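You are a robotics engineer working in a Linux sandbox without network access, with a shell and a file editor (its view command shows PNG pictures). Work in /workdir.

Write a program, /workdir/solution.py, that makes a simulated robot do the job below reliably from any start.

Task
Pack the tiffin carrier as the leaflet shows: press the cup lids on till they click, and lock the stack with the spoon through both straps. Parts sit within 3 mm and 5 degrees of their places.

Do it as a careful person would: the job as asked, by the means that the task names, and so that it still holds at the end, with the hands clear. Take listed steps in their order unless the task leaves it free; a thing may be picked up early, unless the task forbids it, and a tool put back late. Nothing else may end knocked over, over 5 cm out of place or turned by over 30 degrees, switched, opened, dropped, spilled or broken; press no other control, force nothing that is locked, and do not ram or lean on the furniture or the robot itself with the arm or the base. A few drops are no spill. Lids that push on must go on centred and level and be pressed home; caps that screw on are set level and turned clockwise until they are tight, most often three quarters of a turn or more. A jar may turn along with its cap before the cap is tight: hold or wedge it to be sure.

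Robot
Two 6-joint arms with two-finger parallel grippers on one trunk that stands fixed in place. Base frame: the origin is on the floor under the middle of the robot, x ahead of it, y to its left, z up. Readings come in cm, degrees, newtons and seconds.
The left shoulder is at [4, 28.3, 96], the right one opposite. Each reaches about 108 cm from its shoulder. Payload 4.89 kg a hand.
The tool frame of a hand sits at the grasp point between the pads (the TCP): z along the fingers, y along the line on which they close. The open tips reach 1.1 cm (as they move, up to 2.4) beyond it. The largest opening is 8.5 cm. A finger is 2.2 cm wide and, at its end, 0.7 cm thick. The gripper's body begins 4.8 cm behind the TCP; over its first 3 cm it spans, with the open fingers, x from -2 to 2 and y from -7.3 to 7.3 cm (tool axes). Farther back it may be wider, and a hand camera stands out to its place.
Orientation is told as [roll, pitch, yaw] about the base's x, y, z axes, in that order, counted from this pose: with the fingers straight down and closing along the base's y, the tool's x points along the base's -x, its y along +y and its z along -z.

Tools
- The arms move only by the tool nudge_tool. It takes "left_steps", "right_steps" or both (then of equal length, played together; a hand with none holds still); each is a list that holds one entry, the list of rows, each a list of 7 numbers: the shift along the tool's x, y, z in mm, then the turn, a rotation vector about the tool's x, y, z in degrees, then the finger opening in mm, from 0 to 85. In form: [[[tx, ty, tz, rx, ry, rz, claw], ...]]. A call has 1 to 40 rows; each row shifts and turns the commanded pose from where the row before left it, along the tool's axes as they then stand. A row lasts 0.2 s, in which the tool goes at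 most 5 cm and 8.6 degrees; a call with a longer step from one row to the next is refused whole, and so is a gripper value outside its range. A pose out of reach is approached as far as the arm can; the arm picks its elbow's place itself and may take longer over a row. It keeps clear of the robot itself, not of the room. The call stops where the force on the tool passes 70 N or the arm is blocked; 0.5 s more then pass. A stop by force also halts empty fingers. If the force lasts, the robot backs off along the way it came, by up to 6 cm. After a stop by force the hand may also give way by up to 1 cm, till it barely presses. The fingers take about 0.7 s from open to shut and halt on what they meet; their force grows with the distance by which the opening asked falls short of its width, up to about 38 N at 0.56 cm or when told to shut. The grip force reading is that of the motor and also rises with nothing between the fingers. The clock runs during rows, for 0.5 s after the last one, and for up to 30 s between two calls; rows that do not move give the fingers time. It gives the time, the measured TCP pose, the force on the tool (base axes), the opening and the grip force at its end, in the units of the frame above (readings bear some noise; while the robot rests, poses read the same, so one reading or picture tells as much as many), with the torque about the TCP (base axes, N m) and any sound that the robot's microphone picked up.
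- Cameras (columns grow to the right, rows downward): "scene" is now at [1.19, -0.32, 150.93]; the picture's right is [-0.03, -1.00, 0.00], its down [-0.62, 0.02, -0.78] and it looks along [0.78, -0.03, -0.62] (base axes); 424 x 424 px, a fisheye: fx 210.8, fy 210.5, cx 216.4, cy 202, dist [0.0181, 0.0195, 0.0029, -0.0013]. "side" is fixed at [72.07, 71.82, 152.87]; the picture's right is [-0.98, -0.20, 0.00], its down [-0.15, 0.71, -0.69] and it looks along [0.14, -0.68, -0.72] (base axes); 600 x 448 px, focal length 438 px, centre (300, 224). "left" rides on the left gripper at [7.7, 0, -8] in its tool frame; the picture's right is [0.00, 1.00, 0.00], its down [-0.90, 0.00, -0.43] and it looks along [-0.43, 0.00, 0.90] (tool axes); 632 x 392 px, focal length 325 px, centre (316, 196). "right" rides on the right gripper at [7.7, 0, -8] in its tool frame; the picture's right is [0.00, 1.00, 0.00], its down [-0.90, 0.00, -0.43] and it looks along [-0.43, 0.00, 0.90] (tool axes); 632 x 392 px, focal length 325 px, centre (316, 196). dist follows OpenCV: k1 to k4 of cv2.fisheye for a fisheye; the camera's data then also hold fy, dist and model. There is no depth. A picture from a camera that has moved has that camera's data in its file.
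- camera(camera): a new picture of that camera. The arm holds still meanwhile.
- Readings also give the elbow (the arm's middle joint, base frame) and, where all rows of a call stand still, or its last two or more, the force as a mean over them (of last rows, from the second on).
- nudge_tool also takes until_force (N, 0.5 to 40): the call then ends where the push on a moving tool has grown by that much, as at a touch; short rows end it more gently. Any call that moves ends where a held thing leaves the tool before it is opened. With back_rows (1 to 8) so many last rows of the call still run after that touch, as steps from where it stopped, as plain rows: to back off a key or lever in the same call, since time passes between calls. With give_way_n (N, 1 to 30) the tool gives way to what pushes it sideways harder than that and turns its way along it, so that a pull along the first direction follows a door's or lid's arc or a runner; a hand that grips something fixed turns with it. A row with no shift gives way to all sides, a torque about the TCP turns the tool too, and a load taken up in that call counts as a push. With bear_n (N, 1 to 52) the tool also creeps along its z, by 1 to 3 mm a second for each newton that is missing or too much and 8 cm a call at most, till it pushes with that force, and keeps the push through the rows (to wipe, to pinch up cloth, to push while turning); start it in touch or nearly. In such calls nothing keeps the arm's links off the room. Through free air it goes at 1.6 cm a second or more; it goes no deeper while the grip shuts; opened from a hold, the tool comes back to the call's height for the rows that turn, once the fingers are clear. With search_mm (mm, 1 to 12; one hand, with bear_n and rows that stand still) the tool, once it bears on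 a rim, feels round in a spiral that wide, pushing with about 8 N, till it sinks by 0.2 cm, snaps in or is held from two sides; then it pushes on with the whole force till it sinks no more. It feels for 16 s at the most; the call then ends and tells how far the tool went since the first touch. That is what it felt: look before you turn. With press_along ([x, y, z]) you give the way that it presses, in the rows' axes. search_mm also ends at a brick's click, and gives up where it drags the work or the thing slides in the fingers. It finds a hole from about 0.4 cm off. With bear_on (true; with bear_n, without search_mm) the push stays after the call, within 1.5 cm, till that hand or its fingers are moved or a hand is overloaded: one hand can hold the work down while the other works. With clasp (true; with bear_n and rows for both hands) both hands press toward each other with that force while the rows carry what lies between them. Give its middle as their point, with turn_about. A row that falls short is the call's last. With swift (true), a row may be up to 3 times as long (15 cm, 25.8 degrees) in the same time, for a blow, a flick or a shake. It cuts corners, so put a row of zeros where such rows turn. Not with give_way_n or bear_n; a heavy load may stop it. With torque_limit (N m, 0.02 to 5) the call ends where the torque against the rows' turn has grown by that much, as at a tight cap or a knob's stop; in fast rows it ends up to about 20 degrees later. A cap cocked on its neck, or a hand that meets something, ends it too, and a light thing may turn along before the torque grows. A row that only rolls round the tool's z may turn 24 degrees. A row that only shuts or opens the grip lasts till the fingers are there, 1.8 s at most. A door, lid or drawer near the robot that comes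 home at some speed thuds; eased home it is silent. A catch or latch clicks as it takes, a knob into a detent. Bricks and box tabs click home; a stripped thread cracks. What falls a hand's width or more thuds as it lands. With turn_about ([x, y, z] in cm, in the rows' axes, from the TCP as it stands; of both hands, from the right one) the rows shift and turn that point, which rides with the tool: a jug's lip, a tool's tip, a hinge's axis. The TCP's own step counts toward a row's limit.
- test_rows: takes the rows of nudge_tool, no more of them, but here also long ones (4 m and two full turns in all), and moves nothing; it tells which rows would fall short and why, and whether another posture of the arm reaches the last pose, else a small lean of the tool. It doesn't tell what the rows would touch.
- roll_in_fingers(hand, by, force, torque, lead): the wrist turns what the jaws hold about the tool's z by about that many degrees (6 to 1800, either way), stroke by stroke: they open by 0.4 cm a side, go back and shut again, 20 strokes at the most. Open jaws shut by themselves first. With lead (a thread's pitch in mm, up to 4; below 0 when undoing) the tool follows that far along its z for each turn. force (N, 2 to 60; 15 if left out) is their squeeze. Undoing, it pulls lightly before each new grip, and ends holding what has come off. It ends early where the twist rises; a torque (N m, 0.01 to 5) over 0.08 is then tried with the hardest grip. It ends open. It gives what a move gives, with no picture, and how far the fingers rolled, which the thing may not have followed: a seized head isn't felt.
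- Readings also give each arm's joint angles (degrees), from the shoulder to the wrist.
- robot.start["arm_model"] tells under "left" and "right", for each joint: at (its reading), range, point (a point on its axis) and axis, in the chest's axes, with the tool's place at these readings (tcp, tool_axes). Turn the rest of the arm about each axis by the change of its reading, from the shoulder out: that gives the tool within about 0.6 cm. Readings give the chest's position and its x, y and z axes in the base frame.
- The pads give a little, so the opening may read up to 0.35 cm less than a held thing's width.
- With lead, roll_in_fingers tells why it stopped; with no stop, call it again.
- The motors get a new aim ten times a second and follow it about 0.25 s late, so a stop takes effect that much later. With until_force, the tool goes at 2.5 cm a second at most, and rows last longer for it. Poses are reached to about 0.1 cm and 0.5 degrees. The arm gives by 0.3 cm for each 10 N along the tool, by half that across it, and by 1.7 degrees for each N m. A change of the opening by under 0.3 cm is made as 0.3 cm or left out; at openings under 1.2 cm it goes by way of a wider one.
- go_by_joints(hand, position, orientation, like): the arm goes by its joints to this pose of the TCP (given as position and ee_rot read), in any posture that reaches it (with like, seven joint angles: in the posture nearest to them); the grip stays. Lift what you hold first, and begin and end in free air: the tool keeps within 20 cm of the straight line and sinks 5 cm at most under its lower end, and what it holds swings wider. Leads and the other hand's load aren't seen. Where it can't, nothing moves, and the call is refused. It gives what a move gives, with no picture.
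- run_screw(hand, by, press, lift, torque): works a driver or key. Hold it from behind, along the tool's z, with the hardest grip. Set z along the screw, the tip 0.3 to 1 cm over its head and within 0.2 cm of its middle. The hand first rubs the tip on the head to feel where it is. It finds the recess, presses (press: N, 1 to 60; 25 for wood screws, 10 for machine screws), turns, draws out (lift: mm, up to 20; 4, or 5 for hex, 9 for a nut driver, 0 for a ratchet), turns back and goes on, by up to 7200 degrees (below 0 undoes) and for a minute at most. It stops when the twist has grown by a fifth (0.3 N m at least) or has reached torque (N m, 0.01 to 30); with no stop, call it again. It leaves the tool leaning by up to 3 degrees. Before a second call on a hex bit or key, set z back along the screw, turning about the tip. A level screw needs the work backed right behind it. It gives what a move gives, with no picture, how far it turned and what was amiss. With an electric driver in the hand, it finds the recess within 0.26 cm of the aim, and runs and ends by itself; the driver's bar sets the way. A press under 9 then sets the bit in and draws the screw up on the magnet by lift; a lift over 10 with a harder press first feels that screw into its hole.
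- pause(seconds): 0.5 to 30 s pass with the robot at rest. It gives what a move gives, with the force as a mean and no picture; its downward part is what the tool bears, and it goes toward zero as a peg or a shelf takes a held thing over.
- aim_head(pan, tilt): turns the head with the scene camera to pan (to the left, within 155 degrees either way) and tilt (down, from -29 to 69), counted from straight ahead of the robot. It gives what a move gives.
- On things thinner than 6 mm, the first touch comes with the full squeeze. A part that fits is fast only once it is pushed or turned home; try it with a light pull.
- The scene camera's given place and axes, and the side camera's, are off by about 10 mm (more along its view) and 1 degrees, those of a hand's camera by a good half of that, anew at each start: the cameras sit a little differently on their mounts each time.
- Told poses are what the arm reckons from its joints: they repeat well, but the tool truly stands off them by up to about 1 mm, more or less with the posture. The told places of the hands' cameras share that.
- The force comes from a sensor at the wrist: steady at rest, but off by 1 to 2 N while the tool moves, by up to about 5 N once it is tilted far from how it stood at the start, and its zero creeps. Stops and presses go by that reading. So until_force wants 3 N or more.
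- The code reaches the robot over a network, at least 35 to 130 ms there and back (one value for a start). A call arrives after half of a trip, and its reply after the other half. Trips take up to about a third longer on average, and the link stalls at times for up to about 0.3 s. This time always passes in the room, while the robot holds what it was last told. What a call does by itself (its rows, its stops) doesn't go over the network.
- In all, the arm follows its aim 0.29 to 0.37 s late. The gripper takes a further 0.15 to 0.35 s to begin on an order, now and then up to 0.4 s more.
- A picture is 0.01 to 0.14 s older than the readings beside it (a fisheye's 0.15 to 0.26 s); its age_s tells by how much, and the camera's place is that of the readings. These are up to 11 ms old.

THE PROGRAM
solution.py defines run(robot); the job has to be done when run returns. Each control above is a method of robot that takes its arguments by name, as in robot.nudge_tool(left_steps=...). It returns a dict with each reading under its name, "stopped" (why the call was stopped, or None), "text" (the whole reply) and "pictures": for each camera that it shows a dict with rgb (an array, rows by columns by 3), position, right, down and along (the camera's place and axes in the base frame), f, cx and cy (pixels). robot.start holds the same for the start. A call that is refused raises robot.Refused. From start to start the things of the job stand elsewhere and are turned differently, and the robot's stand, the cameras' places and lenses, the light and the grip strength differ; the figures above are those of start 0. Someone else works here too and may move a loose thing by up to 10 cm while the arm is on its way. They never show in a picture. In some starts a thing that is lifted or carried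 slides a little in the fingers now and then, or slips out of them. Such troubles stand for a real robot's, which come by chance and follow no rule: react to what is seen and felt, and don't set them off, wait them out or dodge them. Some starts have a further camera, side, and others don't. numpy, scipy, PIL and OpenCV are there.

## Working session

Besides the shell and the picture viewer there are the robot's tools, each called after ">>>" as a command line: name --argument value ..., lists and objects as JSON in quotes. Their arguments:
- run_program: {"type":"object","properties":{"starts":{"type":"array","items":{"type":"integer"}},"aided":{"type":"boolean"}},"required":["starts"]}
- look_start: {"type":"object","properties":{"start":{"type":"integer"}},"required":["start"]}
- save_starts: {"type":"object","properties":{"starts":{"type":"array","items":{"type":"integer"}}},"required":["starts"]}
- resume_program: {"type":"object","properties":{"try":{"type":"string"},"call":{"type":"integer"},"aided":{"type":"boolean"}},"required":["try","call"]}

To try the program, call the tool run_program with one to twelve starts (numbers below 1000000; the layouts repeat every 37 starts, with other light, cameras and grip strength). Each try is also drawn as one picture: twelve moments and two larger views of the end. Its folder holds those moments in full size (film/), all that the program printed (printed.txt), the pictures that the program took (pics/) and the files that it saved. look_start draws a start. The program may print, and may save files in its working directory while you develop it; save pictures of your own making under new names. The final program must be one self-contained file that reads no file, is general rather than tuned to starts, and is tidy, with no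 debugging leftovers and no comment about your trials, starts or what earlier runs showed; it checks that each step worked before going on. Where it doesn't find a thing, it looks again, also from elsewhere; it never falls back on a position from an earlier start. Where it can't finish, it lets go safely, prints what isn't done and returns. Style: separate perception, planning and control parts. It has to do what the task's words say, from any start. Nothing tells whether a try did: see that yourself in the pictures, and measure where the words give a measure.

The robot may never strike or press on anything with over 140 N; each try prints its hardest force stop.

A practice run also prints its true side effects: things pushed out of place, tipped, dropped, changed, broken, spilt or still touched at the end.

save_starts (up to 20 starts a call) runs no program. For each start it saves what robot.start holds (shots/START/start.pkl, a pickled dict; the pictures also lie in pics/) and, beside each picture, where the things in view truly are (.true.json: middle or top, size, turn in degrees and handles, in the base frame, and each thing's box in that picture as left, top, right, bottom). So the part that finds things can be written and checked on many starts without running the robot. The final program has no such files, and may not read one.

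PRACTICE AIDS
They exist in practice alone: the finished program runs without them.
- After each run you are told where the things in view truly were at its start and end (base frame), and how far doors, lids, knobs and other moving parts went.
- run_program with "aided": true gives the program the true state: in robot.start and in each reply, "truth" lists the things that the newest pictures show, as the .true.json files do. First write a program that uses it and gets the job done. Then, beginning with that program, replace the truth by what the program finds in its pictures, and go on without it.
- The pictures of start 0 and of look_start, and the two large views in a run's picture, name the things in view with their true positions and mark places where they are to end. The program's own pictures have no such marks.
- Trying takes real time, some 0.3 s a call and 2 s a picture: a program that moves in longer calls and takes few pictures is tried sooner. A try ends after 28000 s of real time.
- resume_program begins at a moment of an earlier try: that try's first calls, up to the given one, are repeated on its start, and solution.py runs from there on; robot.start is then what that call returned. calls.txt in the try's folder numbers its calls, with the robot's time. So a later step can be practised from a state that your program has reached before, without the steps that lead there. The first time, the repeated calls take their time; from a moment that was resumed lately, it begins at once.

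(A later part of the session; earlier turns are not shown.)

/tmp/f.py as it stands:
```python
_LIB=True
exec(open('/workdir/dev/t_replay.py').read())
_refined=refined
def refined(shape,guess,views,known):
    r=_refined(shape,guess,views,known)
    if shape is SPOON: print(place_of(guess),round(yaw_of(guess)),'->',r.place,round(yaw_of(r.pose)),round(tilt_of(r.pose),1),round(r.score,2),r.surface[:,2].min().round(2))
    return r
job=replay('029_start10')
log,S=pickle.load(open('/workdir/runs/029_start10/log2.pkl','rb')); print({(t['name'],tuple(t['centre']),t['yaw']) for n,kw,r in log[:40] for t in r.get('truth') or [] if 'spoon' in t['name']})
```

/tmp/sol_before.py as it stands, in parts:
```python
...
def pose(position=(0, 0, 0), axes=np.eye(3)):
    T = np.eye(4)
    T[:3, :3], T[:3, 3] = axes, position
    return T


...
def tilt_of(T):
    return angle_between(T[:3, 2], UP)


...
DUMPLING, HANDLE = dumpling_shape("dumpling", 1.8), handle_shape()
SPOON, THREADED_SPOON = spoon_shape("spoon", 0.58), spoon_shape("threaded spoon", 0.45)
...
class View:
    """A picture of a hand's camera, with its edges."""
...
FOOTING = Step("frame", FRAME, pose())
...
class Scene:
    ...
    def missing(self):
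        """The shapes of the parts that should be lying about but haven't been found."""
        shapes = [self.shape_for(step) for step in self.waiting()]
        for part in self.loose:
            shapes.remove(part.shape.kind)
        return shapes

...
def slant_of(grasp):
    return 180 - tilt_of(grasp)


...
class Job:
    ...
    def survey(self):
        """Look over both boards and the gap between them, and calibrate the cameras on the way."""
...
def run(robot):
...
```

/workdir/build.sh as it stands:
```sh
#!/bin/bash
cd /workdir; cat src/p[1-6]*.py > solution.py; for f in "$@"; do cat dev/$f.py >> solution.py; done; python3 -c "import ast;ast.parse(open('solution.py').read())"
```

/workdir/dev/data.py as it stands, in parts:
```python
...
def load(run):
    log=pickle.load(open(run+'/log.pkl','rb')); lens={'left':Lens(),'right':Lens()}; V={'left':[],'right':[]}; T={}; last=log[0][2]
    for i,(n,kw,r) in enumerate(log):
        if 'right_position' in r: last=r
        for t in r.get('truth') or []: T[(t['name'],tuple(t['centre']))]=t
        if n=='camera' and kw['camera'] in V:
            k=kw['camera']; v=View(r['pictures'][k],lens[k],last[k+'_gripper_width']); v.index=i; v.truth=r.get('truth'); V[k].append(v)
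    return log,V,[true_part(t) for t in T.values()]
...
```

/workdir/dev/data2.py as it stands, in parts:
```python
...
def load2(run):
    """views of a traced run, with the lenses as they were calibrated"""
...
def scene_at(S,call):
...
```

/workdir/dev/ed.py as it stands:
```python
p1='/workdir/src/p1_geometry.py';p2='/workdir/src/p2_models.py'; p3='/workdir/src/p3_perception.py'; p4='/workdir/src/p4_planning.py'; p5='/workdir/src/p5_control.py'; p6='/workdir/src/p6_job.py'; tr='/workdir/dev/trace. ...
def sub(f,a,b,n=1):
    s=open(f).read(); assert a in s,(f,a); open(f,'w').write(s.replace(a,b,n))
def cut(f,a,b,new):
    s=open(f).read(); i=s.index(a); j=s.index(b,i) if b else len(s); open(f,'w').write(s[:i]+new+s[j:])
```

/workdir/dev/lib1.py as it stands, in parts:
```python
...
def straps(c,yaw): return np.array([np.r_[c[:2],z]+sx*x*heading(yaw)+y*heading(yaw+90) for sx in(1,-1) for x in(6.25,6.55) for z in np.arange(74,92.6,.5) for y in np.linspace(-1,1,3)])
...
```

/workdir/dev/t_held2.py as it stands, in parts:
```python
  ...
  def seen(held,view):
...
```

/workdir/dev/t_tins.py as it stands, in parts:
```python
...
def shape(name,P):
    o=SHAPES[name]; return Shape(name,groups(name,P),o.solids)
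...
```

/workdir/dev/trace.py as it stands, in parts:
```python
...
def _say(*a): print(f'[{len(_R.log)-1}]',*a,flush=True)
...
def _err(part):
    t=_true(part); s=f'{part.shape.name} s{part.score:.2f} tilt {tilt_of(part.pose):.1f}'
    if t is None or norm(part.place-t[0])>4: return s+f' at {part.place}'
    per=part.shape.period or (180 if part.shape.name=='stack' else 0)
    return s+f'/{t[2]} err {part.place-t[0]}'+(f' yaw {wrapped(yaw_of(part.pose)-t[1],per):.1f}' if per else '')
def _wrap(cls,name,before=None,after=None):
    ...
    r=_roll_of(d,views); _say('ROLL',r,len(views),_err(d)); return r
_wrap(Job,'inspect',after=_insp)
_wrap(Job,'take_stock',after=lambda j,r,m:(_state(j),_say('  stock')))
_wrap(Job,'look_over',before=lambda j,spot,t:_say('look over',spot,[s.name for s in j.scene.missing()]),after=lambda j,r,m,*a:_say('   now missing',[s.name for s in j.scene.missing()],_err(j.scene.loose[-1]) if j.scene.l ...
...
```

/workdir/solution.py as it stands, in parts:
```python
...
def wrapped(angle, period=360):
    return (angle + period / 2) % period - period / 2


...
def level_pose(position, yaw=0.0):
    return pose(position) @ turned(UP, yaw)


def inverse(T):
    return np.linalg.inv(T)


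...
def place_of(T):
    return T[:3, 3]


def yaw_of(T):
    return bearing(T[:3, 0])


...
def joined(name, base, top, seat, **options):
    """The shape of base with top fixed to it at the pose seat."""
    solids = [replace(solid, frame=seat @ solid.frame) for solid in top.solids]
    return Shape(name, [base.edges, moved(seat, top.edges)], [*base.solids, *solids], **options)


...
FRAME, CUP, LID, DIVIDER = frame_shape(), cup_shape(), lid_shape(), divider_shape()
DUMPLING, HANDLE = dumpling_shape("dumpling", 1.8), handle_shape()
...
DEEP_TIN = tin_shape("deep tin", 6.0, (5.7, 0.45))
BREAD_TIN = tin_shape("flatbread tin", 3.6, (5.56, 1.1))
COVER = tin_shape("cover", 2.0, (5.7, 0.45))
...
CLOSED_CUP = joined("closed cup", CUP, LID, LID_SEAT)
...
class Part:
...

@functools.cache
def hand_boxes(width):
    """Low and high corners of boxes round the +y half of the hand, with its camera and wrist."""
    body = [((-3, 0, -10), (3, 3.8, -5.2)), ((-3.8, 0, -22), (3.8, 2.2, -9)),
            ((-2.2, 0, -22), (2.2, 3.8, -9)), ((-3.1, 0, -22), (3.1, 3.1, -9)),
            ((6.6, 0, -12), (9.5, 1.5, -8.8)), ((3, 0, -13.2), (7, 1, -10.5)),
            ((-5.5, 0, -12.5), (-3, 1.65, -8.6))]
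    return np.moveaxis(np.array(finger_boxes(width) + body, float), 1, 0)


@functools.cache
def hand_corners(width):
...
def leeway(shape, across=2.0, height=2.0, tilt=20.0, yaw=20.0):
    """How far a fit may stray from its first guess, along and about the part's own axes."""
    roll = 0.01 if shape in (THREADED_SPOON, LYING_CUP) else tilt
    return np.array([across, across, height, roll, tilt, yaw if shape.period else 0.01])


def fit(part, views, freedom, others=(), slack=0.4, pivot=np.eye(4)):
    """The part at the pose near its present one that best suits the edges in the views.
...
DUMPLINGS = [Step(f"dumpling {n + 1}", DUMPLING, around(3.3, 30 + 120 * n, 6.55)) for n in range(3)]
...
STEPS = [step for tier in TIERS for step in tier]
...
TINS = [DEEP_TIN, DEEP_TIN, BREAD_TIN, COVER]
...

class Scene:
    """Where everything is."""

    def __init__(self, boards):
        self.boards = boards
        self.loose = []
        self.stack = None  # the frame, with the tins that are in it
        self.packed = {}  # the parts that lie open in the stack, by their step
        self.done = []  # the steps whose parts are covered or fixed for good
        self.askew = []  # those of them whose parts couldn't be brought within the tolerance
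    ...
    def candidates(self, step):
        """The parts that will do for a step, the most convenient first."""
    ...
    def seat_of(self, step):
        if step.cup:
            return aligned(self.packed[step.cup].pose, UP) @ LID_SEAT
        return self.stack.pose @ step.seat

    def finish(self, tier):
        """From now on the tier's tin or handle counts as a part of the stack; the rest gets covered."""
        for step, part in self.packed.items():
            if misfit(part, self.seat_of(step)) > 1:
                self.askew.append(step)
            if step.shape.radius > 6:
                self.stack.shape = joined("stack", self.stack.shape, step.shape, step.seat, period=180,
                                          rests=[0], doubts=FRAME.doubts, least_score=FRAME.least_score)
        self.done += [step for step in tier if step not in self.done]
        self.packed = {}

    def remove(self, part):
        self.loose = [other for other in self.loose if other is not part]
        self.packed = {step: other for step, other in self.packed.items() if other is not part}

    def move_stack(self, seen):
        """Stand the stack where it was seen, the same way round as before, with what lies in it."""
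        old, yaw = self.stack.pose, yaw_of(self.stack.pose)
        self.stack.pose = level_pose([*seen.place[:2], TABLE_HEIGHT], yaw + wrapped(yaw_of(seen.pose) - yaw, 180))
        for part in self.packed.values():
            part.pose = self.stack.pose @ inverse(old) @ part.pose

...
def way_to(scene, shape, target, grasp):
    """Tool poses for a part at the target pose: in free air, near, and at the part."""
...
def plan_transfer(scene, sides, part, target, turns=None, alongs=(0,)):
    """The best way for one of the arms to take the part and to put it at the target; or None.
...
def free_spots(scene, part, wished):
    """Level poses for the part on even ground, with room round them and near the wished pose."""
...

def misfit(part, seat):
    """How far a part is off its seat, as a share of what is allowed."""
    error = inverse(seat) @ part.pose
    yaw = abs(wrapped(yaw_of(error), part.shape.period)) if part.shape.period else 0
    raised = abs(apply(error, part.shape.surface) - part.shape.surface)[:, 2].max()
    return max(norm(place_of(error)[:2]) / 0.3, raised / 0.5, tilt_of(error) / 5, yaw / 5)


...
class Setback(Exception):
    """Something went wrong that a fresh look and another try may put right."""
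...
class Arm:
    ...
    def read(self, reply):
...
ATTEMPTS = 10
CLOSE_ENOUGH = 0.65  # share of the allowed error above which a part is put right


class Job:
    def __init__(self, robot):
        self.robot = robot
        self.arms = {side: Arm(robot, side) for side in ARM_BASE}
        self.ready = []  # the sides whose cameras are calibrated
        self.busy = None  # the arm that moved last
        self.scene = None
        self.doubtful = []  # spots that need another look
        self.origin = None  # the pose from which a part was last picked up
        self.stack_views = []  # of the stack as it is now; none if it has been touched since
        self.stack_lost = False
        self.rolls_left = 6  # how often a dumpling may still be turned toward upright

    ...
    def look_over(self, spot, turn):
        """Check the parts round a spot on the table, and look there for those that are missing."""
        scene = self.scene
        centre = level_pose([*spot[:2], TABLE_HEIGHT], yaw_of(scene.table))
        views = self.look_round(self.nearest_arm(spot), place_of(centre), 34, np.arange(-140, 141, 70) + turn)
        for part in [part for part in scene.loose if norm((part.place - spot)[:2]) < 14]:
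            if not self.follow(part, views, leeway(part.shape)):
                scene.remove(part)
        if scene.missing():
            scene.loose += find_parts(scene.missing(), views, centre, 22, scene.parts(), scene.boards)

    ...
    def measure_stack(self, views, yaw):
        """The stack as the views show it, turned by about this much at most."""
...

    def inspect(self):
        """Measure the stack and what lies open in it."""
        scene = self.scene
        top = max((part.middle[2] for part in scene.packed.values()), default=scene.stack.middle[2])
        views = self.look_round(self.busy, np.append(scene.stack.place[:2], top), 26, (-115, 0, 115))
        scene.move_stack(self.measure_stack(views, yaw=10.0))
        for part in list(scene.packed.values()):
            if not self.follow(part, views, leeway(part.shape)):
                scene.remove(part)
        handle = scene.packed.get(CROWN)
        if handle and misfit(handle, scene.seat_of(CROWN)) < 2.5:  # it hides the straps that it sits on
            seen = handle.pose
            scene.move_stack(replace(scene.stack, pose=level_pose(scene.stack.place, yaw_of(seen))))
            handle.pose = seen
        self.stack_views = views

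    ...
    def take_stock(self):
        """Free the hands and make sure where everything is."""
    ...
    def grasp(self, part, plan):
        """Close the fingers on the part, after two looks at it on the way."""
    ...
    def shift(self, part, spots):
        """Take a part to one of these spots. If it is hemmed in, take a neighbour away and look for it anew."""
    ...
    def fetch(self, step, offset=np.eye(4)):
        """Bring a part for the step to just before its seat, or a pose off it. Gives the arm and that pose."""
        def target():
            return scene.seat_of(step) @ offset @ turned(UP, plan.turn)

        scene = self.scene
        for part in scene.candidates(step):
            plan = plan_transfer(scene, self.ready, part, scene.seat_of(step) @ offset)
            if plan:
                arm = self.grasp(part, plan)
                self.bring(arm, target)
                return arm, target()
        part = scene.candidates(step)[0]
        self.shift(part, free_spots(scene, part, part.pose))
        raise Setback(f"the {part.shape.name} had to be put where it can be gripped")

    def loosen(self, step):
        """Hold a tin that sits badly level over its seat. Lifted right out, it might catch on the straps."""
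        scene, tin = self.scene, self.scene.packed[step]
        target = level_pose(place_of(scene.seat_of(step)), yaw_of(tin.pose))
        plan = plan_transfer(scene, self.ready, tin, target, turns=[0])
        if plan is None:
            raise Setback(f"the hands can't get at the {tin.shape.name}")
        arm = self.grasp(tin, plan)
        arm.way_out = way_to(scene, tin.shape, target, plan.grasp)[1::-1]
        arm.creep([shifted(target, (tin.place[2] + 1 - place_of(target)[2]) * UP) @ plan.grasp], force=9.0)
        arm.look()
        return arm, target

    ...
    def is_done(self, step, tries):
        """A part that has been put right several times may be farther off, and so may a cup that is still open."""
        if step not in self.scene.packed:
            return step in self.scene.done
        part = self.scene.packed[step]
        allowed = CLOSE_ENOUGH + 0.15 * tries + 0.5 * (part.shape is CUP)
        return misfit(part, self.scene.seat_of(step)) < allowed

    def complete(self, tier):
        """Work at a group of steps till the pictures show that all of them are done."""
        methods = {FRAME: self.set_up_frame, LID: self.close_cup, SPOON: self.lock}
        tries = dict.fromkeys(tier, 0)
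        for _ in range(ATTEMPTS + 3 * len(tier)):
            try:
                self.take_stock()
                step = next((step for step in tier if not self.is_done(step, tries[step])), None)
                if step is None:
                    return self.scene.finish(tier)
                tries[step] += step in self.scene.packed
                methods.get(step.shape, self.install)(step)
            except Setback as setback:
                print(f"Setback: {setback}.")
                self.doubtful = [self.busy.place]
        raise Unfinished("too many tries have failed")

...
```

```bash
cd /workdir; cat dev/t_replay.py | head -40; cat dev/reseat.py; grep -h "SEAT .*deep tin" runs/0{77,78,80}_*/out.txt | awk '{print $0}' | sed -E 's/.*SEAT //' | sort -t' ' -k1,1 | cut -c1-110 | awk 'NR%4==0' | head -30; cat runs/082_start214/pics/000_scene.json; ls shots | tr '\n' ' '
```

```text
# replays the survey of recorded runs with the present code
exec(open('/workdir/dev/data2.py').read())
for f in ('p5_control','p6_job'): exec(compile(open(f'/workdir/src/{f}.py').read(),f,'exec'))
class Fake:
    def __init__(s,log): s.start=log[0][2]
def replay(run):
    log,S=pickle.load(open('/workdir/runs/'+run+'/log2.pkl','rb'))
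    files=sorted(f for f in glob.glob('/workdir/runs/'+run+'/pics/*.png') if not f.split('/')[-1].startswith('000'))
    files.sort(key=lambda f:int(f.split('/')[-1].split('_')[0])); idx=[i for i,(n,kw,r) in enumerate(log) if n=='camera']; F=dict(zip(idx,files[-len(idx):]))
    job=Job(Fake(log)); todo=list(idx); truth={}
    def look_round(arm,target,distance,rolls):
        out=[]
        for _ in rolls:
            i=todo[0]; n,kw,r=log[i]
            if kw['camera']!=arm.side: break
            todo.pop(0); arm.read(next(q for _,_,q in log[i::-1] if 'right_position' in q))
            p=dict(r['pictures'][arm.side]); p['rgb']=cv2.imread(F[i])[:,:,::-1]
            for t in r.get('truth') or []:
                if t['name'] in SH: truth[t['name'],tuple(np.round(t['centre']))]=true_part(t)
            job.robot.camera=lambda camera:{'pictures':{camera:p}}; out.append(arm.look())
        job.views=getattr(job,'views',[])+out
        return out
    job.look_round=look_round; t=time.process_time(); job.survey()
    P=list(truth.values()); Fd=job.scene.loose
    err=[min((norm((p.middle-q.centre)[:2 if p.shape is DIVIDER else 3]) for q in P if q.shape is p.shape),default=9) for p in Fd]
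    print(run,f'{time.process_time()-t:.0f}s missing',[s.name for s in job.scene.missing()],' '.join(f'{p.shape.name}:{p.score:.2f}/{tilt_of(p.pose):.0f}/e{e:.1f}' for p,e in zip(Fd,err) if e>(.45 if p.shape is not DIVIDER else 1.8) or p.score<.5 and p.shape is not DUMPLING or tilt_of(p.pose)>8),flush=True)
    return job
if '_LIB' not in globals():
    for run in sys.argv[1:]: job=replay(run)
_isd=Job.is_done; _FORCED=set()
def _is_done(j,step,tries):
    if step in j.scene.packed and step.shape in TINS and step not in _FORCED:
        _FORCED.add(step); return False
    return _isd(j,step,tries)
Job.is_done=_is_done
first deep tin s0.63 off [ 0.13 -0.    0.1 ] tilt 1.1 yaw -0.0 misfit 0.44 true [ 0.1 -0.   0. ] 0
first deep tin s0.63 off [0.   0.01 0.12] tilt 0.6 yaw -0.0 misfit 0.35 true [0.  0.1 0. ] 0
first deep tin s0.65 off [ 0.01 -0.02  0.07] tilt 0.7 yaw -0.0 misfit 0.29 true [-0.1  0.   0. ] 0
first deep tin s0.66 off [0.08 0.16 0.12] tilt 0.8 yaw 0.0 misfit 0.59 true [0.  0.1 0. ] 0
first deep tin s0.67 off [0.11 0.   0.  ] tilt 0.4 yaw -0.0 misfit 0.38 true [-0. -0.  0.] 0
first deep tin s0.69 off [-0.08 -0.06  0.08] tilt 0.6 yaw 0.0 misfit 0.31 true [-0.1  0.   0. ] 0
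second deep tin s0.57 off [ 0.03  0.05 -0.09] tilt 0.3 yaw -0.0 misfit 0.26 true [-0. -0.  0.] 0
second deep tin s0.60 off [ 0.02  0.14 -0.  ] tilt 0.7 yaw -0.0 misfit 0.48 true [0. 0. 0.] 0
second deep tin s0.61 off [ 0.05 -0.06  0.12] tilt 0.7 yaw 0.0 misfit 0.39 true [-0.  -0.1  0. ] 0
second deep tin s0.62 off [0.1  0.11 0.13] tilt 0.3 yaw -0.0 misfit 0.49 true [0.1 0.1 0. ] 0
second deep tin s0.63 off [-0.05 -0.08  0.06] tilt 0.6 yaw 0.0 misfit 0.31 true [-0.1 -0.   0. ] 0
second deep tin s0.66 off [-0.05 -0.1   0.05] tilt 0.5 yaw 0.0 misfit 0.35 true [-0.  -0.1  0. ] 0
{"position": [-0.92, -0.93, 147.95], "right": [-0.1204, -0.9927, 0.0], "down": [-0.839, 0.1017, -0.5345], "along": [0.5306, -0.0643, -0.8452], "f": 210.8, "cx": 216.4, "cy": 202.0, "fy": 210.5, "dist": [0.0181, 0.0195, 0.0029, -0.0013], "model": "fisheye", "age_s": 0.189}0 1 10 11 12 13 14 15 16 17 18 19 2 20 21 22 23 24 25 26 27 28 29 3 30 31 32 33 34 35 36 4 5 6 7 8 9 grep: runs/078_*/out.txt: No such file or directory
```

```bash
cd /workdir; python3 - <<'E'
exec(open('/workdir/dev/ed.py').read())
cut(p4,"    def finish(self, tier):","    def remove(self, part):",'''    def layers(self):
        """The steps whose parts, a tin or the like, count as parts of the stack."""
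        return tuple(step for step in STEPS[1:] if step in self.done and step.shape.radius > 6)

    def open_tin(self):
        """The step of the tin that is being filled; or None."""
        if not any(step.shape in TINS for step in self.packed):
            return next((step for step in self.layers()[-1:] if step.shape is DEEP_TIN), None)

    def finish(self, finished):
        """The parts of these steps get covered, or count as parts of the stack from now on."""
        for step in finished:
            if step in self.packed and misfit(self.packed.pop(step), self.seat_of(step)) > 1:
                self.askew.append(step)
            if step not in self.done:
                self.done.append(step)
                self.stack.shape = stack_shape(self.layers())

    def reopen(self, step, tin):
        """Count a tin as a part of its own again."""
        self.done.remove(step)
        self.askew = [other for other in self.askew if other is not step]
        self.packed[step], self.stack.shape = tin, stack_shape(self.layers())

''')
sub(p4,'''class Scene:
''','''@functools.cache
def stack_shape(layers):
    """The frame with the parts of these steps on their seats."""
    if not layers:
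        return FRAME
    return joined("stack", stack_shape(layers[:-1]), layers[-1].shape, layers[-1].seat, period=180, rests=[0],
                  doubts=FRAME.doubts, least_score=FRAME.least_score)


class Scene:
''')
sub(p4,'''def misfit(part, seat):
    """How far a part is off its seat, as a share of what is allowed."""
    error = inverse(seat) @ part.pose
    yaw = abs(wrapped(yaw_of(error), part.shape.period)) if part.shape.period else 0
''','''def twist_of(part, seat):
    """By how much a part is turned on its seat, as far as that can be seen."""
    return wrapped(yaw_of(inverse(seat) @ part.pose), part.shape.period) if part.shape.period else 0


def misfit(part, seat):
    """How far a part is off its seat, as a share of what is allowed."""
    error, yaw = inverse(seat) @ part.pose, abs(twist_of(part, seat))
''')
sub(p6,'''CLOSE_ENOUGH = 0.65  # share of the allowed error above which a part is put right
''','''CLOSE_ENOUGH = 0.65  # share of the allowed error above which a part is put right
CRAMPED = 0.2  # the merit of a way into an open tin below which the fingers may tip the tin
''')
sub(p6,'''        self.rolls_left = 6''','''        self.eased = []  # the steps for which a part has been put where it can be gripped better
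        self.rolls_left = 6''')
sub(p6,'''    def inspect(self):
''','''    def check_open_tin(self, views):
        """Take up the step of the tin that is being filled again, if the tin has been tipped off its seat."""
        scene, step = self.scene, self.scene.open_tin()
        if step:
            seat, others = scene.seat_of(step), [Part(FRAME, scene.stack.pose), *scene.packed.values()]
            tin = fit(Part(step.shape, seat), views, leeway(step.shape), others)
            if tin.score > step.shape.least_score and misfit(tin, seat) > 1:
                scene.reopen(step, tin)
                scene.move_stack(self.measure_stack(views, yaw=10.0))

    def inspect(self):
''')
sub(p6,'''        scene.move_stack(self.measure_stack(views, yaw=10.0))
        for part in list(scene.packed.values()):''','''        scene.move_stack(self.measure_stack(views, yaw=10.0))
        self.check_open_tin(views)
        for part in list(scene.packed.values()):''')
sub(p6,'''        scene = self.scene
        for part in scene.candidates(step):
            plan = plan_transfer(scene, self.ready, part, scene.seat_of(step) @ offset)
            if plan:
''','''        scene = self.scene
        choosy = step in DUMPLINGS and step not in (*scene.packed, *self.eased)
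        for part in scene.candidates(step):
            plan = plan_transfer(scene, self.ready, part, scene.seat_of(step) @ offset)
            if plan and not (choosy and plan.merit < CRAMPED):
''')
sub(p6,'''        part = scene.candidates(step)[0]
        self.shift(part, free_spots(scene, part, part.pose))
        raise Setback(f"the {part.shape.name} had to be put''','''        part = scene.candidates(step)[0]
        self.eased.append(step)
        self.shift(part, free_spots(scene, part, part.pose))
        raise Setback(f"the {part.shape.name} had to be put''')
sub(p6,'''        """Hold a tin that sits badly level over its seat. Lifted right out, it might catch on the straps."""
        scene, tin = self.scene, self.scene.packed[step]
        target = level_pose(place_of(scene.seat_of(step)), yaw_of(tin.pose))
''','''        """Hold a tin that sits badly level over its seat, turned so that a divider in it is the right way round.

        Lifted right out, it might catch on the straps.
        """
        scene, tin = self.scene, self.scene.packed[step]
        twist = sum(twist_of(part, scene.seat_of(other)) for other, part in scene.packed.items())
        target = level_pose(place_of(scene.seat_of(step)), yaw_of(tin.pose) - twist)
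''')
sub(p6,'''        arm = self.grasp(tin, plan)
        arm.way_out = way_to(scene, tin.shape''','''        arm = self.grasp(tin, plan)
        for part in scene.packed.values():
            part.pose = target @ inverse(tin.pose) @ part.pose
        arm.way_out = way_to(scene, tin.shape''')
cut(p6,"        tries = dict.fromkeys(tier, 0)","                tries[step] +=",'''        earlier, tries = STEPS[:STEPS.index(tier[0])], dict.fromkeys(STEPS, 0)
        for _ in range(ATTEMPTS + 3 * len(tier)):
            try:
                self.take_stock()
                self.scene.finish([step for step in earlier if self.is_done(step, tries[step])])
                step = next((step for step in earlier + tier if not self.is_done(step, tries[step])), None)
                if step is None:
                    return self.scene.finish(tier)
''')
sub(tr,"_wrap(Job,'inspect',after=_insp)","""_wrap(Job,'inspect',after=_insp)
_wrap(Scene,'reopen',after=lambda sc,r,m,st,tin:_say('REOPEN',st.name,_err(tin),misfit(tin,sc.seat_of(st))))""")
E
./build.sh; diff -r src src_081 | head -150; python3 - <<'E'
exec(open('/workdir/solution.py').read())
print({s.name:round(s.shape.radius,1) for s in STEPS}, {s.name:s.period for s in (DEEP_TIN,BREAD_TIN,COVER,CUP,CLOSED_CUP,DUMPLING,DIVIDER,LID)})
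E
cat dev/data2.py | head -30
```

```text
diff -r src/p4_planning.py src_081/p4_planning.py
124,132d123
< @functools.cache
< def stack_shape(layers):
<     """The frame with the parts of these steps on their seats."""
<     if not layers:
<         return FRAME
<     return joined("stack", stack_shape(layers[:-1]), layers[-1].shape, layers[-1].seat, period=180, rests=[0],
<                   doubts=FRAME.doubts, least_score=FRAME.least_score)
< 
< 
217,229c208,211
<     def layers(self):
<         """The steps whose parts, a tin or the like, count as parts of the stack."""
<         return tuple(step for step in STEPS[1:] if step in self.done and step.shape.radius > 6)
< 
<     def open_tin(self):
<         """The step of the tin that is being filled; or None."""
<         if not any(step.shape in TINS for step in self.packed):
<             return next((step for step in self.layers()[-1:] if step.shape is DEEP_TIN), None)
< 
<     def finish(self, finished):
<         """The parts of these steps get covered, or count as parts of the stack from now on."""
<         for step in finished:
<             if step in self.packed and misfit(self.packed.pop(step), self.seat_of(step)) > 1:
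---
>     def finish(self, tier):
>         """From now on the tier's tin or handle counts as a part of the stack; the rest gets covered."""
>         for step, part in self.packed.items():
>             if misfit(part, self.seat_of(step)) > 1:
231,239c213,217
<             if step not in self.done:
<                 self.done.append(step)
<                 self.stack.shape = stack_shape(self.layers())
< 
<     def reopen(self, step, tin):
<         """Count a tin as a part of its own again."""
<         self.done.remove(step)
<         self.askew = [other for other in self.askew if other is not step]
<         self.packed[step], self.stack.shape = tin, stack_shape(self.layers())
---
>             if step.shape.radius > 6:
>                 self.stack.shape = joined("stack", self.stack.shape, step.shape, step.seat, period=180,
>                                           rests=[0], doubts=FRAME.doubts, least_score=FRAME.least_score)
>         self.done += [step for step in tier if step not in self.done]
>         self.packed = {}
540,544d517
< def twist_of(part, seat):
<     """By how much a part is turned on its seat, as far as that can be seen."""
<     return wrapped(yaw_of(inverse(seat) @ part.pose), part.shape.period) if part.shape.period else 0
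< 
< 
547c520,521
<     error, yaw = inverse(seat) @ part.pose, abs(twist_of(part, seat))
---
>     error = inverse(seat) @ part.pose
>     yaw = abs(wrapped(yaw_of(error), part.shape.period)) if part.shape.period else 0
diff -r src/p6_job.py src_081/p6_job.py
14d13
< CRAMPED = 0.2  # the merit of a way into an open tin below which the fingers may tip the tin
28d26
<         self.eased = []  # the steps for which a part has been put where it can be gripped better
182,191d179
<     def check_open_tin(self, views):
<         """Take up the step of the tin that is being filled again, if the tin has been tipped off its seat."""
<         scene, step = self.scene, self.scene.open_tin()
<         if step:
<             seat, others = scene.seat_of(step), [Part(FRAME, scene.stack.pose), *scene.packed.values()]
<             tin = fit(Part(step.shape, seat), views, leeway(step.shape), others)
<             if tin.score > step.shape.least_score and misfit(tin, seat) > 1:
<                 scene.reopen(step, tin)
<                 scene.move_stack(self.measure_stack(views, yaw=10.0))
< 
198d185
<         self.check_open_tin(views)
398d384
<         choosy = step in DUMPLINGS and step not in (*scene.packed, *self.eased)
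401c387
<             if plan and not (choosy and plan.merit < CRAMPED):
---
>             if plan:
406d391
<         self.eased.append(step)
411,414c396
<         """Hold a tin that sits badly level over its seat, turned so that a divider in it is the right way round.
< 
<         Lifted right out, it might catch on the straps.
<         """
---
>         """Hold a tin that sits badly level over its seat. Lifted right out, it might catch on the straps."""
416,417c398
<         twist = sum(twist_of(part, scene.seat_of(other)) for other, part in scene.packed.items())
<         target = level_pose(place_of(scene.seat_of(step)), yaw_of(tin.pose) - twist)
---
>         target = level_pose(place_of(scene.seat_of(step)), yaw_of(tin.pose))
422,423d402
<         for part in scene.packed.values():
<             part.pose = target @ inverse(tin.pose) @ part.pose
546c525
<         earlier, tries = STEPS[:STEPS.index(tier[0])], dict.fromkeys(STEPS, 0)
---
>         tries = dict.fromkeys(tier, 0)
550,551c529
<                 self.scene.finish([step for step in earlier if self.is_done(step, tries[step])])
<                 step = next((step for step in earlier + tier if not self.is_done(step, tries[step])), None)
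---
>                 step = next((step for step in tier if not self.is_done(step, tries[step])), None)
{'frame': np.float64(6.6), 'first deep tin': np.float64(6.1), 'green relish': np.float64(2.4), 'red relish': np.float64(2.4), 'yellow relish': np.float64(2.4), 'lid of the green relish': np.float64(2.5), 'lid of the red relish': np.float64(2.5), 'lid of the yellow relish': np.float64(2.5), 'second deep tin': np.float64(6.1), 'divider': np.float64(5.7), 'dumpling 1': np.float64(1.9), 'dumpling 2': np.float64(1.9), 'dumpling 3': np.float64(1.9), 'flatbread tin': np.float64(6.1), 'cover': np.float64(6.1), 'handle': np.float64(7.6), 'spoon': np.float64(10.8)} {'deep tin': 0, 'flatbread tin': 0, 'cover': 0, 'cup': 0, 'closed cup': 0, 'dumpling': 0, 'divider': 120, 'lid': 0}
exec(open('/workdir/dev/data.py').read())
def load2(run):
    """views of a traced run, with the lenses as they were calibrated"""
    log,S=pickle.load(open(run+'/log2.pkl','rb')); lens={k:Lens() for k in ARM_BASE}
    for k in lens: lens[k].correction=S[-1][2][k][0] if S else np.eye(4)
    for n,kw,r in log:
        if 'right_position' in r: last=r
        if n=='camera' and kw['camera'] in lens:
            k=kw['camera']; lens[k].note(r['pictures'][k],pose(last[k+'_position'],Rotation.from_euler('xyz',last[k+'_ee_rot'],degrees=True).as_matrix()@FINGERS_DOWN))
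    files=sorted(f for f in glob.glob(run+'/pics/*.png') if not f.split('/')[-1].startswith('000'))
    files.sort(key=lambda f:int(f.split('/')[-1].split('_')[0])); idx=[i for i,(n,kw,r) in enumerate(log) if n=='camera']; F=dict(zip(idx,files[-len(idx):]))
    def view(i):
        n,kw,r=log[i]; k=kw['camera']; last=next(q for _,_,q in log[i::-1] if 'right_position' in q)
        p=dict(r['pictures'][k]); p['rgb']=cv2.imread(F[i])[:,:,::-1]; assert k in F[i]
        v=View(p,lens[k],last[k+'_gripper_width']); v.index=i; v.side=k; v.file=F[i]; v.truth=[true_part(t) for t in r.get('truth') or [] if t['name'] in SH]; return v
    return log,S,idx,view
SHAPES={v.name:v for v in list(globals().values()) if isinstance(v,Shape)}
ST={s.name:s for s in STEPS}
def scene_at(S,call):
    d=[s[1] for s in S if s[0]<=call][-1]; P=lambda t:Part(SHAPES[t[0]],np.array(t[1]),t[2],t[3])
    sc=Scene([Part(b,np.array(T)) for b,T in zip(BOARDS,d['boards'])]); sc.loose=[P(t) for t in d['loose']]; sc.frame_missing=False
    sc.done=[ST[n] for n in d['done']]; sc.packed={ST[n]:P(t) for n,t in d['packed'].items()}
    if d['stack']:
        sc.stack=Part(FRAME,np.array(d['stack']))
        for s in sc.done[1:]:
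            if s.shape.radius>6: sc.stack.shape=joined('stack',sc.stack.shape,s.shape,s.seat,period=180,rests=[0],doubts=FRAME.doubts,least_score=FRAME.least_score)
    return sc
```

```bash
cd /workdir; python3 - <<'E'
exec(open('/workdir/dev/ed.py').read())
cut(p4,"        if not any(step.shape in TINS for step in self.packed):","    def finish(self, finished):",'''        for step, filling in zip(STEPS, STEPS[1:]):
            if step.shape is DEEP_TIN and step in self.done and filling not in self.done:
                return step
        return None

''')
E
./build.sh
cat > dev/t_214c.py <<'E'
exec(open('/workdir/dev/data2.py').read())
for f in ('p5_control','p6_job'): exec(compile(open(f'/workdir/src/{f}.py').read(),f,'exec'))
import json
R='/workdir/runs/082_start214/pics/'
def pic(n):
    p=json.load(open(R+n+'.json')); p['rgb']=cv2.imread(R+n+'.png')[:,:,::-1]; return p
class Fake: pass
rb=Fake(); rb.start={'pictures':{k:pic('000_'+k) for k in ('scene','left','right')}}
for s in ('left','right'): rb.start.update({s+'_ee_rot':[0,0,0],s+'_position':np.zeros(3),s+'_gripper_width':8.5,s+'_wrist_force':[0,0,0],s+'_grip_force':0})
job=Job(rb); todo='005_right 007_right 010_right 012_right 015_right 017_right 021_right 023_right 031_left 033_left 036_left 038_left 041_left 043_left 047_left 049_left'.split()
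def look_round(arm,target,distance,rolls):
    return [View(pic(todo.pop(0)),arm.lens,8.52) for _ in rolls]
job.look_round=look_round; job.survey(); sc=job.scene; job.busy=job.arms['right']
print([s.name for s in sc.missing()])
sc.loose=[p for p in sc.loose if p.shape in (BREAD_TIN,COVER,HANDLE,SPOON)]
sc.stack=Part(FRAME,level_pose([75.6,1.3,74],-90)); sc.done=[FOOTING]; sc.finish(STEPS[:9])
def state(j):
    sc=j.scene; P=lambda p:(p.shape.name,p.pose.tolist(),float(p.score),float(p.redness))
    return dict(boards=[b.pose.tolist() for b in sc.boards],loose=[P(p) for p in sc.loose],stack=sc.stack and sc.stack.pose.tolist(),packed={s.name:P(p) for s,p in sc.packed.items()},done=[s.name for s in sc.done],
        arms={k:(a.lens.correction.tolist(),a.lens.told_mount.tolist(),a.bias.tolist(),4.3 if k=='right' else 8.5) for k,a in j.arms.items()},ready=j.ready,busy=j.busy.side)
_fit=fit
def fit(part,views,freedom,*a,**k):
    r=_fit(part,views,freedom,*a,**k)
    if part.shape is DEEP_TIN: print('   tin',round(r.score,2),place_of(inverse(sc.seat_of(STEPS[8]))@r.pose),round(tilt_of(r.pose),1),round(misfit(r,sc.seat_of(STEPS[8])),2))
    return r
for names,n in (('485_right 487_right 489_right',1),('564_right 566_right 568_right',2),('601_right 603_right 605_right',3),('638_right 640_right 643_right',4)):
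    for st in STEPS[9:9+n]: sc.packed.setdefault(st,Part(st.shape,sc.seat_of(st)))
    if n==4: pickle.dump(state(job),open('/workdir/dev/state214.pkl','wb'))
    todo=names.split(); job.inspect()
    print(names,sc.stack.place,yaw_of(sc.stack.pose),{s.name:round(misfit(p,sc.seat_of(s)),2) for s,p in sc.packed.items()})
st=STEPS[8]
if st in sc.packed:
    tin=sc.packed[st]; twist=sum(twist_of(p,sc.seat_of(o)) for o,p in sc.packed.items()); target=level_pose(place_of(sc.seat_of(st)),yaw_of(tin.pose)-twist)
    t=time.time(); plan=plan_transfer(sc,job.ready,tin,target,turns=[0]); print(twist,plan and (plan.side,plan.merit,slant_of(plan.grasp),place_of(tin.pose@plan.grasp)-sc.stack.place),time.time()-t)
E
cat > dev/t_open.py <<'E'
exec(open('/workdir/dev/data2.py').read())
def one(run):
    try:
        log,S,idx,view=load2(run); out=[]
        for c in sorted({int(l[1:l.index(']')]) for l in open(run+'/out.txt') if '  stack 3 ' in l}):
            st=[s for s in S if s[0]==c]
            if not st: continue
            d=st[0][1]; sc=scene_at([st[0]],c); step=sc.open_tin()
            if not step: continue
            views=[view(i) for i in [i for i in idx if i<=c][-3:]]
            seat=sc.seat_of(step); tin=fit(Part(step.shape,seat),views,leeway(step.shape),[Part(FRAME,sc.stack.pose),*sc.packed.values()])
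            out.append((step.name[:5],round(float(tin.score),2),round(float(tilt_of(tin.pose)),1),round(float(misfit(tin,seat)),2),run[-12:],c))
        return out
    except Exception as e: return [('err',0,0,0,repr(e),0)]
from multiprocessing import Pool
runs=[r for r in sorted(glob.glob('/workdir/runs/0[78][07]_*')) if glob.glob(r+'/log2.pkl') and ('077' in r or '080' in r)]
A=[x for o in Pool(6).map(one,runs) for x in o]
for k in ('first','secon','err'):
    B=sorted((a for a in A if a[0]==k),key=lambda a:-a[3]); print(k,len(B),'min score',min((b[1] for b in B),default=0),'median misfit',B and np.median([b[3] for b in B])); [print('  ',b) for b in B[:5]]
E
nproc; (OMP_NUM_THREADS=1 timeout 400 python3 dev/t_open.py > /tmp/open.txt 2>&1 &) ; timeout 400 python3 dev/t_214c.py; sleep 45; cat /tmp/open.txt
```

```text
2
[]
   tin 0.62 [0.06 0.03 0.13] 0.7 0.4
485_right 487_right 489_right [75.51  1.55 74.  ] -89.47131572316222 {'divider': np.float64(0.15)}
   tin 0.64 [0.09 0.04 0.14] 1.0 0.48
564_right 566_right 568_right [75.5   1.56 74.  ] -89.60864336412969 {'divider': np.float64(0.24), 'dumpling 1': np.float64(0.23)}
   tin 0.66 [0.07 0.05 0.16] 1.0 0.52
601_right 603_right 605_right [75.5   1.56 74.  ] -89.51878899408527 {'divider': np.float64(0.3), 'dumpling 1': np.float64(0.23), 'dumpling 2': np.float64(0.23)}
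   tin 0.61 [ 0.16 -0.57  0.41] 4.3 1.97
   tin 0.66 [ 0.21 -0.69  0.43] 5.0 2.4
638_right 640_right 643_right [75.48  1.54 74.  ] -89.65525099821771 {'divider': np.float64(2.17), 'dumpling 1': np.float64(1.82), 'dumpling 2': np.float64(1.77), 'dumpling 3': np.float64(0.92), 'second deep tin': np.float64(2.4)}
-7.804901089526389 ('left', np.float64(1.450301827255164), np.float64(12.000000000527137), array([ 5.73,  0.19, 11.89])) 2.5254924297332764
first 144 min score 0.59 median misfit 0.34
   ('first', 0.61, 1.1, 0.63, '080_start189', 238)
   ('first', 0.59, 1.3, 0.6, '080_start189', 136)
   ('first', 0.6, 1.1, 0.58, '080_start189', 203)
   ('first', 0.61, 1.0, 0.57, '080_start189', 308)
   ('first', 0.64, 1.0, 0.54, '080_start177', 198)
secon 73 min score 0.6 median misfit 0.36
   ('secon', 0.65, 0.7, 0.59, '080_start192', 526)
   ('secon', 0.7, 0.7, 0.57, '080_start191', 587)
   ('secon', 0.7, 0.6, 0.55, '080_start191', 552)
   ('secon', 0.65, 0.5, 0.55, '080_start192', 562)
   ('secon', 0.68, 0.7, 0.52, '080_start191', 517)
err 0 min score 0 median misfit []
```

```bash
cd /workdir; ./build.sh trace; python3 - >> solution.py <<'E'
import pickle
print('_RESUMES='+repr({1266.2:pickle.load(open('/workdir/dev/state214.pkl','rb'))}))
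E
tail -c 300 solution.py; python3 -c "import ast;ast.parse(open('/workdir/solution.py').read())"
```

```text
.0]], [[1.418145737334429e-12, -0.9026904511100516, -0.4302905407683654, 7.7], [1.0000000000000004, 1.5710210909958282e-12, 0.0, 0.0], [6.759955148031019e-13, -0.4302905407683654, 0.9026904511100516, -8.0], [0.0, 0.0, 0.0, 1.0]], [0.0, 0.0, 0.0], 4.3)}, 'ready': ['right', 'left'], 'busy': 'right'}}
```

>>> resume_program --try "082_start214" --call 579 --aided true

```text
start 214: the program ran to its end; ended at 1914 s after 287 calls; force stops 0; side effects: none; picture: runs/083_start214/film.png
truly, at the start (base frame, cm): tiffin frame middle [78.6, -1.2, 83.2], turned -67.0 degrees; deep tiffin tin middle [73.8, 22.6, 78.6], turned 173.0 degrees; tiffin cover middle [70.5, 43.2, 76.6], turned 150.0 degrees; flatbread tin middle [95.0, 47.4, 77.2], turned 64.0 degrees; relish cup middle [70.4, -15.0, 77.1], turned -39.0 degrees; tiffin divider middle [87.2, -42.7, 77.4], turned 70.0 degrees; fried dumpling middle [85.9, -16.0, 77.4], turned 90.0 degrees; relish cup middle [71.0, -24.3, 77.1], turned 90.0 degrees; deep tiffin tin middle [94.3, 25.3, 78.6], turned 96.0 degrees; fried dumpling middle [96.7, -39.4, 77.4], turned -175.0 degrees; tiffin handle middle [92.5, -21.5, 79.1], turned -90.0 degrees; relish cup middle [70.1, -36.2, 77.1], turned 123.0 degrees; fried dumpling middle [85.9, -29.6, 77.4], turned 170.0 degrees; locking spoon middle [98.3, -24.9, 76.7], turned -90.0 degrees; relish cup lid middle [78.7, -16.5, 76.7], turned 90.0 degrees; relish cup lid middle [78.7, -24.3, 76.7], turned 90.0 degrees
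truly, at the end (base frame, cm): tiffin frame middle [75.6, 1.6, 83.2], turned -89.0 degrees; deep tiffin tin middle [75.5, 1.5, 77.4], turned 104.0 degrees; tiffin cover middle [75.6, 1.5, 89.5], turned 151.0 degrees; flatbread tin middle [75.5, 1.5, 87.2], turned -64.0 degrees; relish cup middle [78.6, 1.5, 76.4], turned -49.0 degrees; tiffin divider middle [74.8, 0.2, 82.2], turned 151.0 degrees; fried dumpling middle [77.2, -1.3, 82.2], turned 30.0 degrees; relish cup middle [73.9, 4.2, 76.4], turned 25.0 degrees; deep tiffin tin middle [75.4, 1.5, 82.9], turned 95.0 degrees; fried dumpling middle [72.1, 1.4, 82.2], turned -44.0 degrees; tiffin handle middle [75.6, 1.6, 93.3], turned -90.0 degrees; relish cup middle [74.0, -1.3, 76.4], turned -162.0 degrees; fried dumpling middle [77.0, 4.4, 82.2], turned -111.0 degrees; locking spoon middle [75.5, -0.7, 90.9], turned -89.0 degrees; relish cup lid middle [78.6, 1.5, 78.6], turned 79.0 degrees; relish cup lid middle [73.9, 4.2, 78.6], turned 17.0 degrees
The carrier is packed and locked.
```

```bash
cd /workdir; ./build.sh; cut -c1-190 runs/083_start214/out.txt | head -60
```

```text
[6]    stack 3 stack s0.35 tilt 0.0/0 err [-0.1   0.02  0.09] yaw 0.5
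[6] REOPEN second deep tin deep tin s0.60 tilt 4.1/5 err [-0.24 -0.05  0.12] 1.8850120433272042
[6]    stack 3 stack s0.50 tilt 0.0/0 err [-0.02  0.03  0.15] yaw 0.4
[6]   SEAT divider s0.57 off [ 0.1  -0.61  0.25] tilt 4.5 yaw -7.9 misfit 2.05 true [ 0.04 -0.47  0.4 ] 5
[6]   SEAT dumpling 1 s0.43 off [ 0.13 -0.53  0.  ] tilt 0.0 yaw 0.0 misfit 1.83 true [ 0.14 -0.45  0.1 ] 5
[6]   SEAT dumpling 2 s0.46 off [ 0.21 -0.49  0.  ] tilt 0.0 yaw -0.0 misfit 1.77 true [ 0.16 -0.45  0.  ] 5
[6]   SEAT dumpling 3 s0.35 off [-0.05 -0.29  0.  ] tilt 0.0 yaw -0.0 misfit 0.98 true [ 0.1 -0.5  0.4] 5
[6]   SEAT second deep tin s0.61 off [ 0.2  -0.67  0.39] tilt 4.7 yaw -0.0 misfit 2.34 true [ 0.1 -0.4  0.3] 5
[6]   stock
[6] PICK deep tin [74.81  1.33 80.34] left slant 12 merit 1.45 t=9 sim=1277
[13]    follow 2 True deep tin s0.62 tilt 4.4/5 err [-0.17  0.11  0.07] raw s0.62 z 80.27 t 4.4
[18]    held deep tin s0.62 tilt 0.3/1 err [0.06 0.03 0.01] moved [-0.  0.  0. -0. -0.  0.]
[21]    lowered 0.14 miss [ 0.   -0.03  0.14] F [ 0.4 -0.6 -2.4] w 0.4
[32]    stack 3 stack s0.59 tilt 0.0/0 err [0.07 0.09 0.12] yaw 0.7
[32]   SEAT divider s0.74 off [-0.08 -0.03  0.02] tilt 0.1 yaw -1.3 misfit 0.29 true [-0.07 -0.02  0.  ] 0
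[32]   SEAT dumpling 1 s0.59 off [-0.17  0.23 -0.  ] tilt 0.0 yaw 0.0 misfit 0.96 true [-0.16  0.25 -0.1 ] 0
[32]   SEAT dumpling 2 s0.61 off [-0.12 -0.38 -0.  ] tilt 0.0 yaw 0.0 misfit 1.32 true [-0.14 -0.45 -0.1 ] 0
[32]   SEAT dumpling 3 s0.59 off [ 0.37 -0.02 -0.  ] tilt 0.0 yaw 0.0 misfit 1.22 true [ 0.4 -0.  -0.1] 0
[32]   SEAT second deep tin s0.71 off [ 0.01 -0.03  0.13] tilt 0.6 yaw 0.0 misfit 0.40 true [-0.  -0.1  0. ] 0
[32]   stock
[32] PICK dumpling [77.49 -1.08 80.55] left slant 12 merit 0.01 t=44 sim=1331
[37]    follow 2 True dumpling s0.59 tilt 0.0/0 err [0.1  0.14 0.15] raw s0.60 z 80.52 t 0.0
[49]    held dumpling s0.60 tilt 0.1/0 err [0.05 0.11 0.09] moved [ 0.  0.  0.  0. -0.  0.]
[49]    stack 1 stack s0.63 tilt 0.0/0 err [-0.02  0.11  0.2 ] yaw 0.7
[53]    held dumpling s0.52 tilt 0.1/0 err [0.03 0.1  0.12] moved [ 0.  0.  0.  0. -0.  0.]
[53]    stack 2 stack s0.57 tilt 0.0/0 err [-0.03  0.12  0.13] yaw 0.7
[56]    lowered 0.03 miss [0.07 0.02 0.03] F [ 0.23  0.25 -0.23] w 3.76
[66]    stack 3 stack s0.60 tilt 0.0/0 err [0.04 0.09 0.15] yaw 0.7
[66]   SEAT divider s0.68 off [-0.09 -0.01 -0.  ] tilt 0.5 yaw -1.2 misfit 0.30 true [-0.07 -0.02  0.  ] 0
[66]   SEAT dumpling 2 s0.62 off [-0.11 -0.32 -0.  ] tilt 0.0 yaw 0.0 misfit 1.13 true [-0.14 -0.45 -0.1 ] 0
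[66]   SEAT dumpling 3 s0.62 off [ 0.36  0.04 -0.  ] tilt 0.0 yaw 0.0 misfit 1.22 true [ 0.4 -0.  -0.1] 0
[66]   SEAT dumpling 1 s0.61 off [-0.04 -0.02 -0.  ] tilt 0.0 yaw -0.0 misfit 0.14 true [-0.06 -0.05 -0.1 ] 0
[66]   stock
[66] PICK dumpling [76.83  4.57 80.55] right slant 16 merit -0.10 t=110 sim=1408
[73]    follow 2 True dumpling s0.51 tilt 0.0/0 err [-0.01  0.    0.15] raw s0.52 z 80.55 t 0.0
[77]    REPLY stopped in row 1 (right hand): the held thing left the tool; the commanded pose is now the measured one 
[85]    held dumpling s0.49 tilt 0.1/0 err [-0.11 -0.04  0.04] moved [ 0. -0.  0. -0. -0. -0.]
[85]    stack 1 stack s0.56 tilt 0.0/0 err [-0.12  0.    0.18] yaw 0.7
[89]    held dumpling s0.52 tilt 0.4/0 err [-0.1   0.01  0.13] moved [ 0.  0. -0. -0. -0. -0.]
[89]    stack 2 stack s0.53 tilt 0.0/0 err [-0.12 -0.01  0.15] yaw 0.6
[92]    lowered 0.01 miss [-0.03  0.03  0.01] F [-0.17  0.49  0.68] w 3.73
[102]    stack 3 stack s0.51 tilt 0.0/0 err [-0.08  0.01  0.19] yaw 0.3
[102]   SEAT divider s0.55 off [ 0.06 -0.05  0.09] tilt 1.2 yaw -1.2 misfit 0.37 true [ 0.04 -0.    0.  ] 0
[102]   SEAT dumpling 3 s0.52 off [0.39 0.03 0.  ] tilt 0.0 yaw 0.0 misfit 1.31 true [ 0.4 -0.  -0.1] 0
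[102]   SEAT dumpling 1 s0.51 off [-0.07 -0.02  0.  ] tilt 0.0 yaw -0.0 misfit 0.25 true [-0.06 -0.05 -0.1 ] 0
[102]   SEAT dumpling 2 s0.56 off [-0.05 -0.11  0.  ] tilt 0.0 yaw 0.0 misfit 0.40 true [-0.04 -0.15 -0.1 ] 0
[102]   stock
[102] PICK dumpling [72.15  1.1  80.55] left slant 3 merit 0.01 t=170 sim=1502
[109]    follow 2 True dumpling s0.59 tilt 0.0/0 err [0.05 0.12 0.15] raw s0.59 z 80.50 t 0.0
[113]    REPLY stopped in row 1 (left hand): the held thing left the tool; the commanded pose is now the measured one 
[121]    held dumpling s0.60 tilt 0.3/1 err [0.17 0.1  0.08] moved [-0.  0.  0. -0. -0.  0.]
[121]    stack 1 stack s0.46 tilt 0.0/0 err [-0.01  0.07 -0.03] yaw 0.4
[124]    held dumpling s0.58 tilt 0.3/0 err [0.21 0.11 0.01] moved [ 0.  0.  0. -0.  0.  0.]
[124]    stack 2 stack s0.50 tilt 0.0/0 err [-0.04  0.04 -0.03] yaw 0.4
[127]    lowered -0.03 miss [ 0.   -0.06 -0.03] F [ 0.29  0.26 -0.77] w 3.7
[137]    stack 3 stack s0.55 tilt 0.0/0 err [-0.05  0.04  0.1 ] yaw 1.1
[137]   SEAT divider s0.70 off [ 0.1   0.   -0.01] tilt 0.2 yaw -1.1 misfit 0.32 true [ 0.13 -0.13  0.  ] 0
[137]   SEAT dumpling 1 s0.56 off [-0.03 -0.03 -0.  ] tilt 0.0 yaw -0.0 misfit 0.15 true [ 0.04 -0.15 -0.1 ] 0
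[137]   SEAT dumpling 2 s0.62 off [-0.03 -0.08 -0.  ] tilt 0.0 yaw 0.0 misfit 0.28 true [ 0.06 -0.25 -0.1 ] 0
[137]   SEAT dumpling 3 s0.63 off [-0.   -0.07 -0.  ] tilt 0.0 yaw -0.0 misfit 0.23 true [ 0.1 -0.2 -0.1] 0
```

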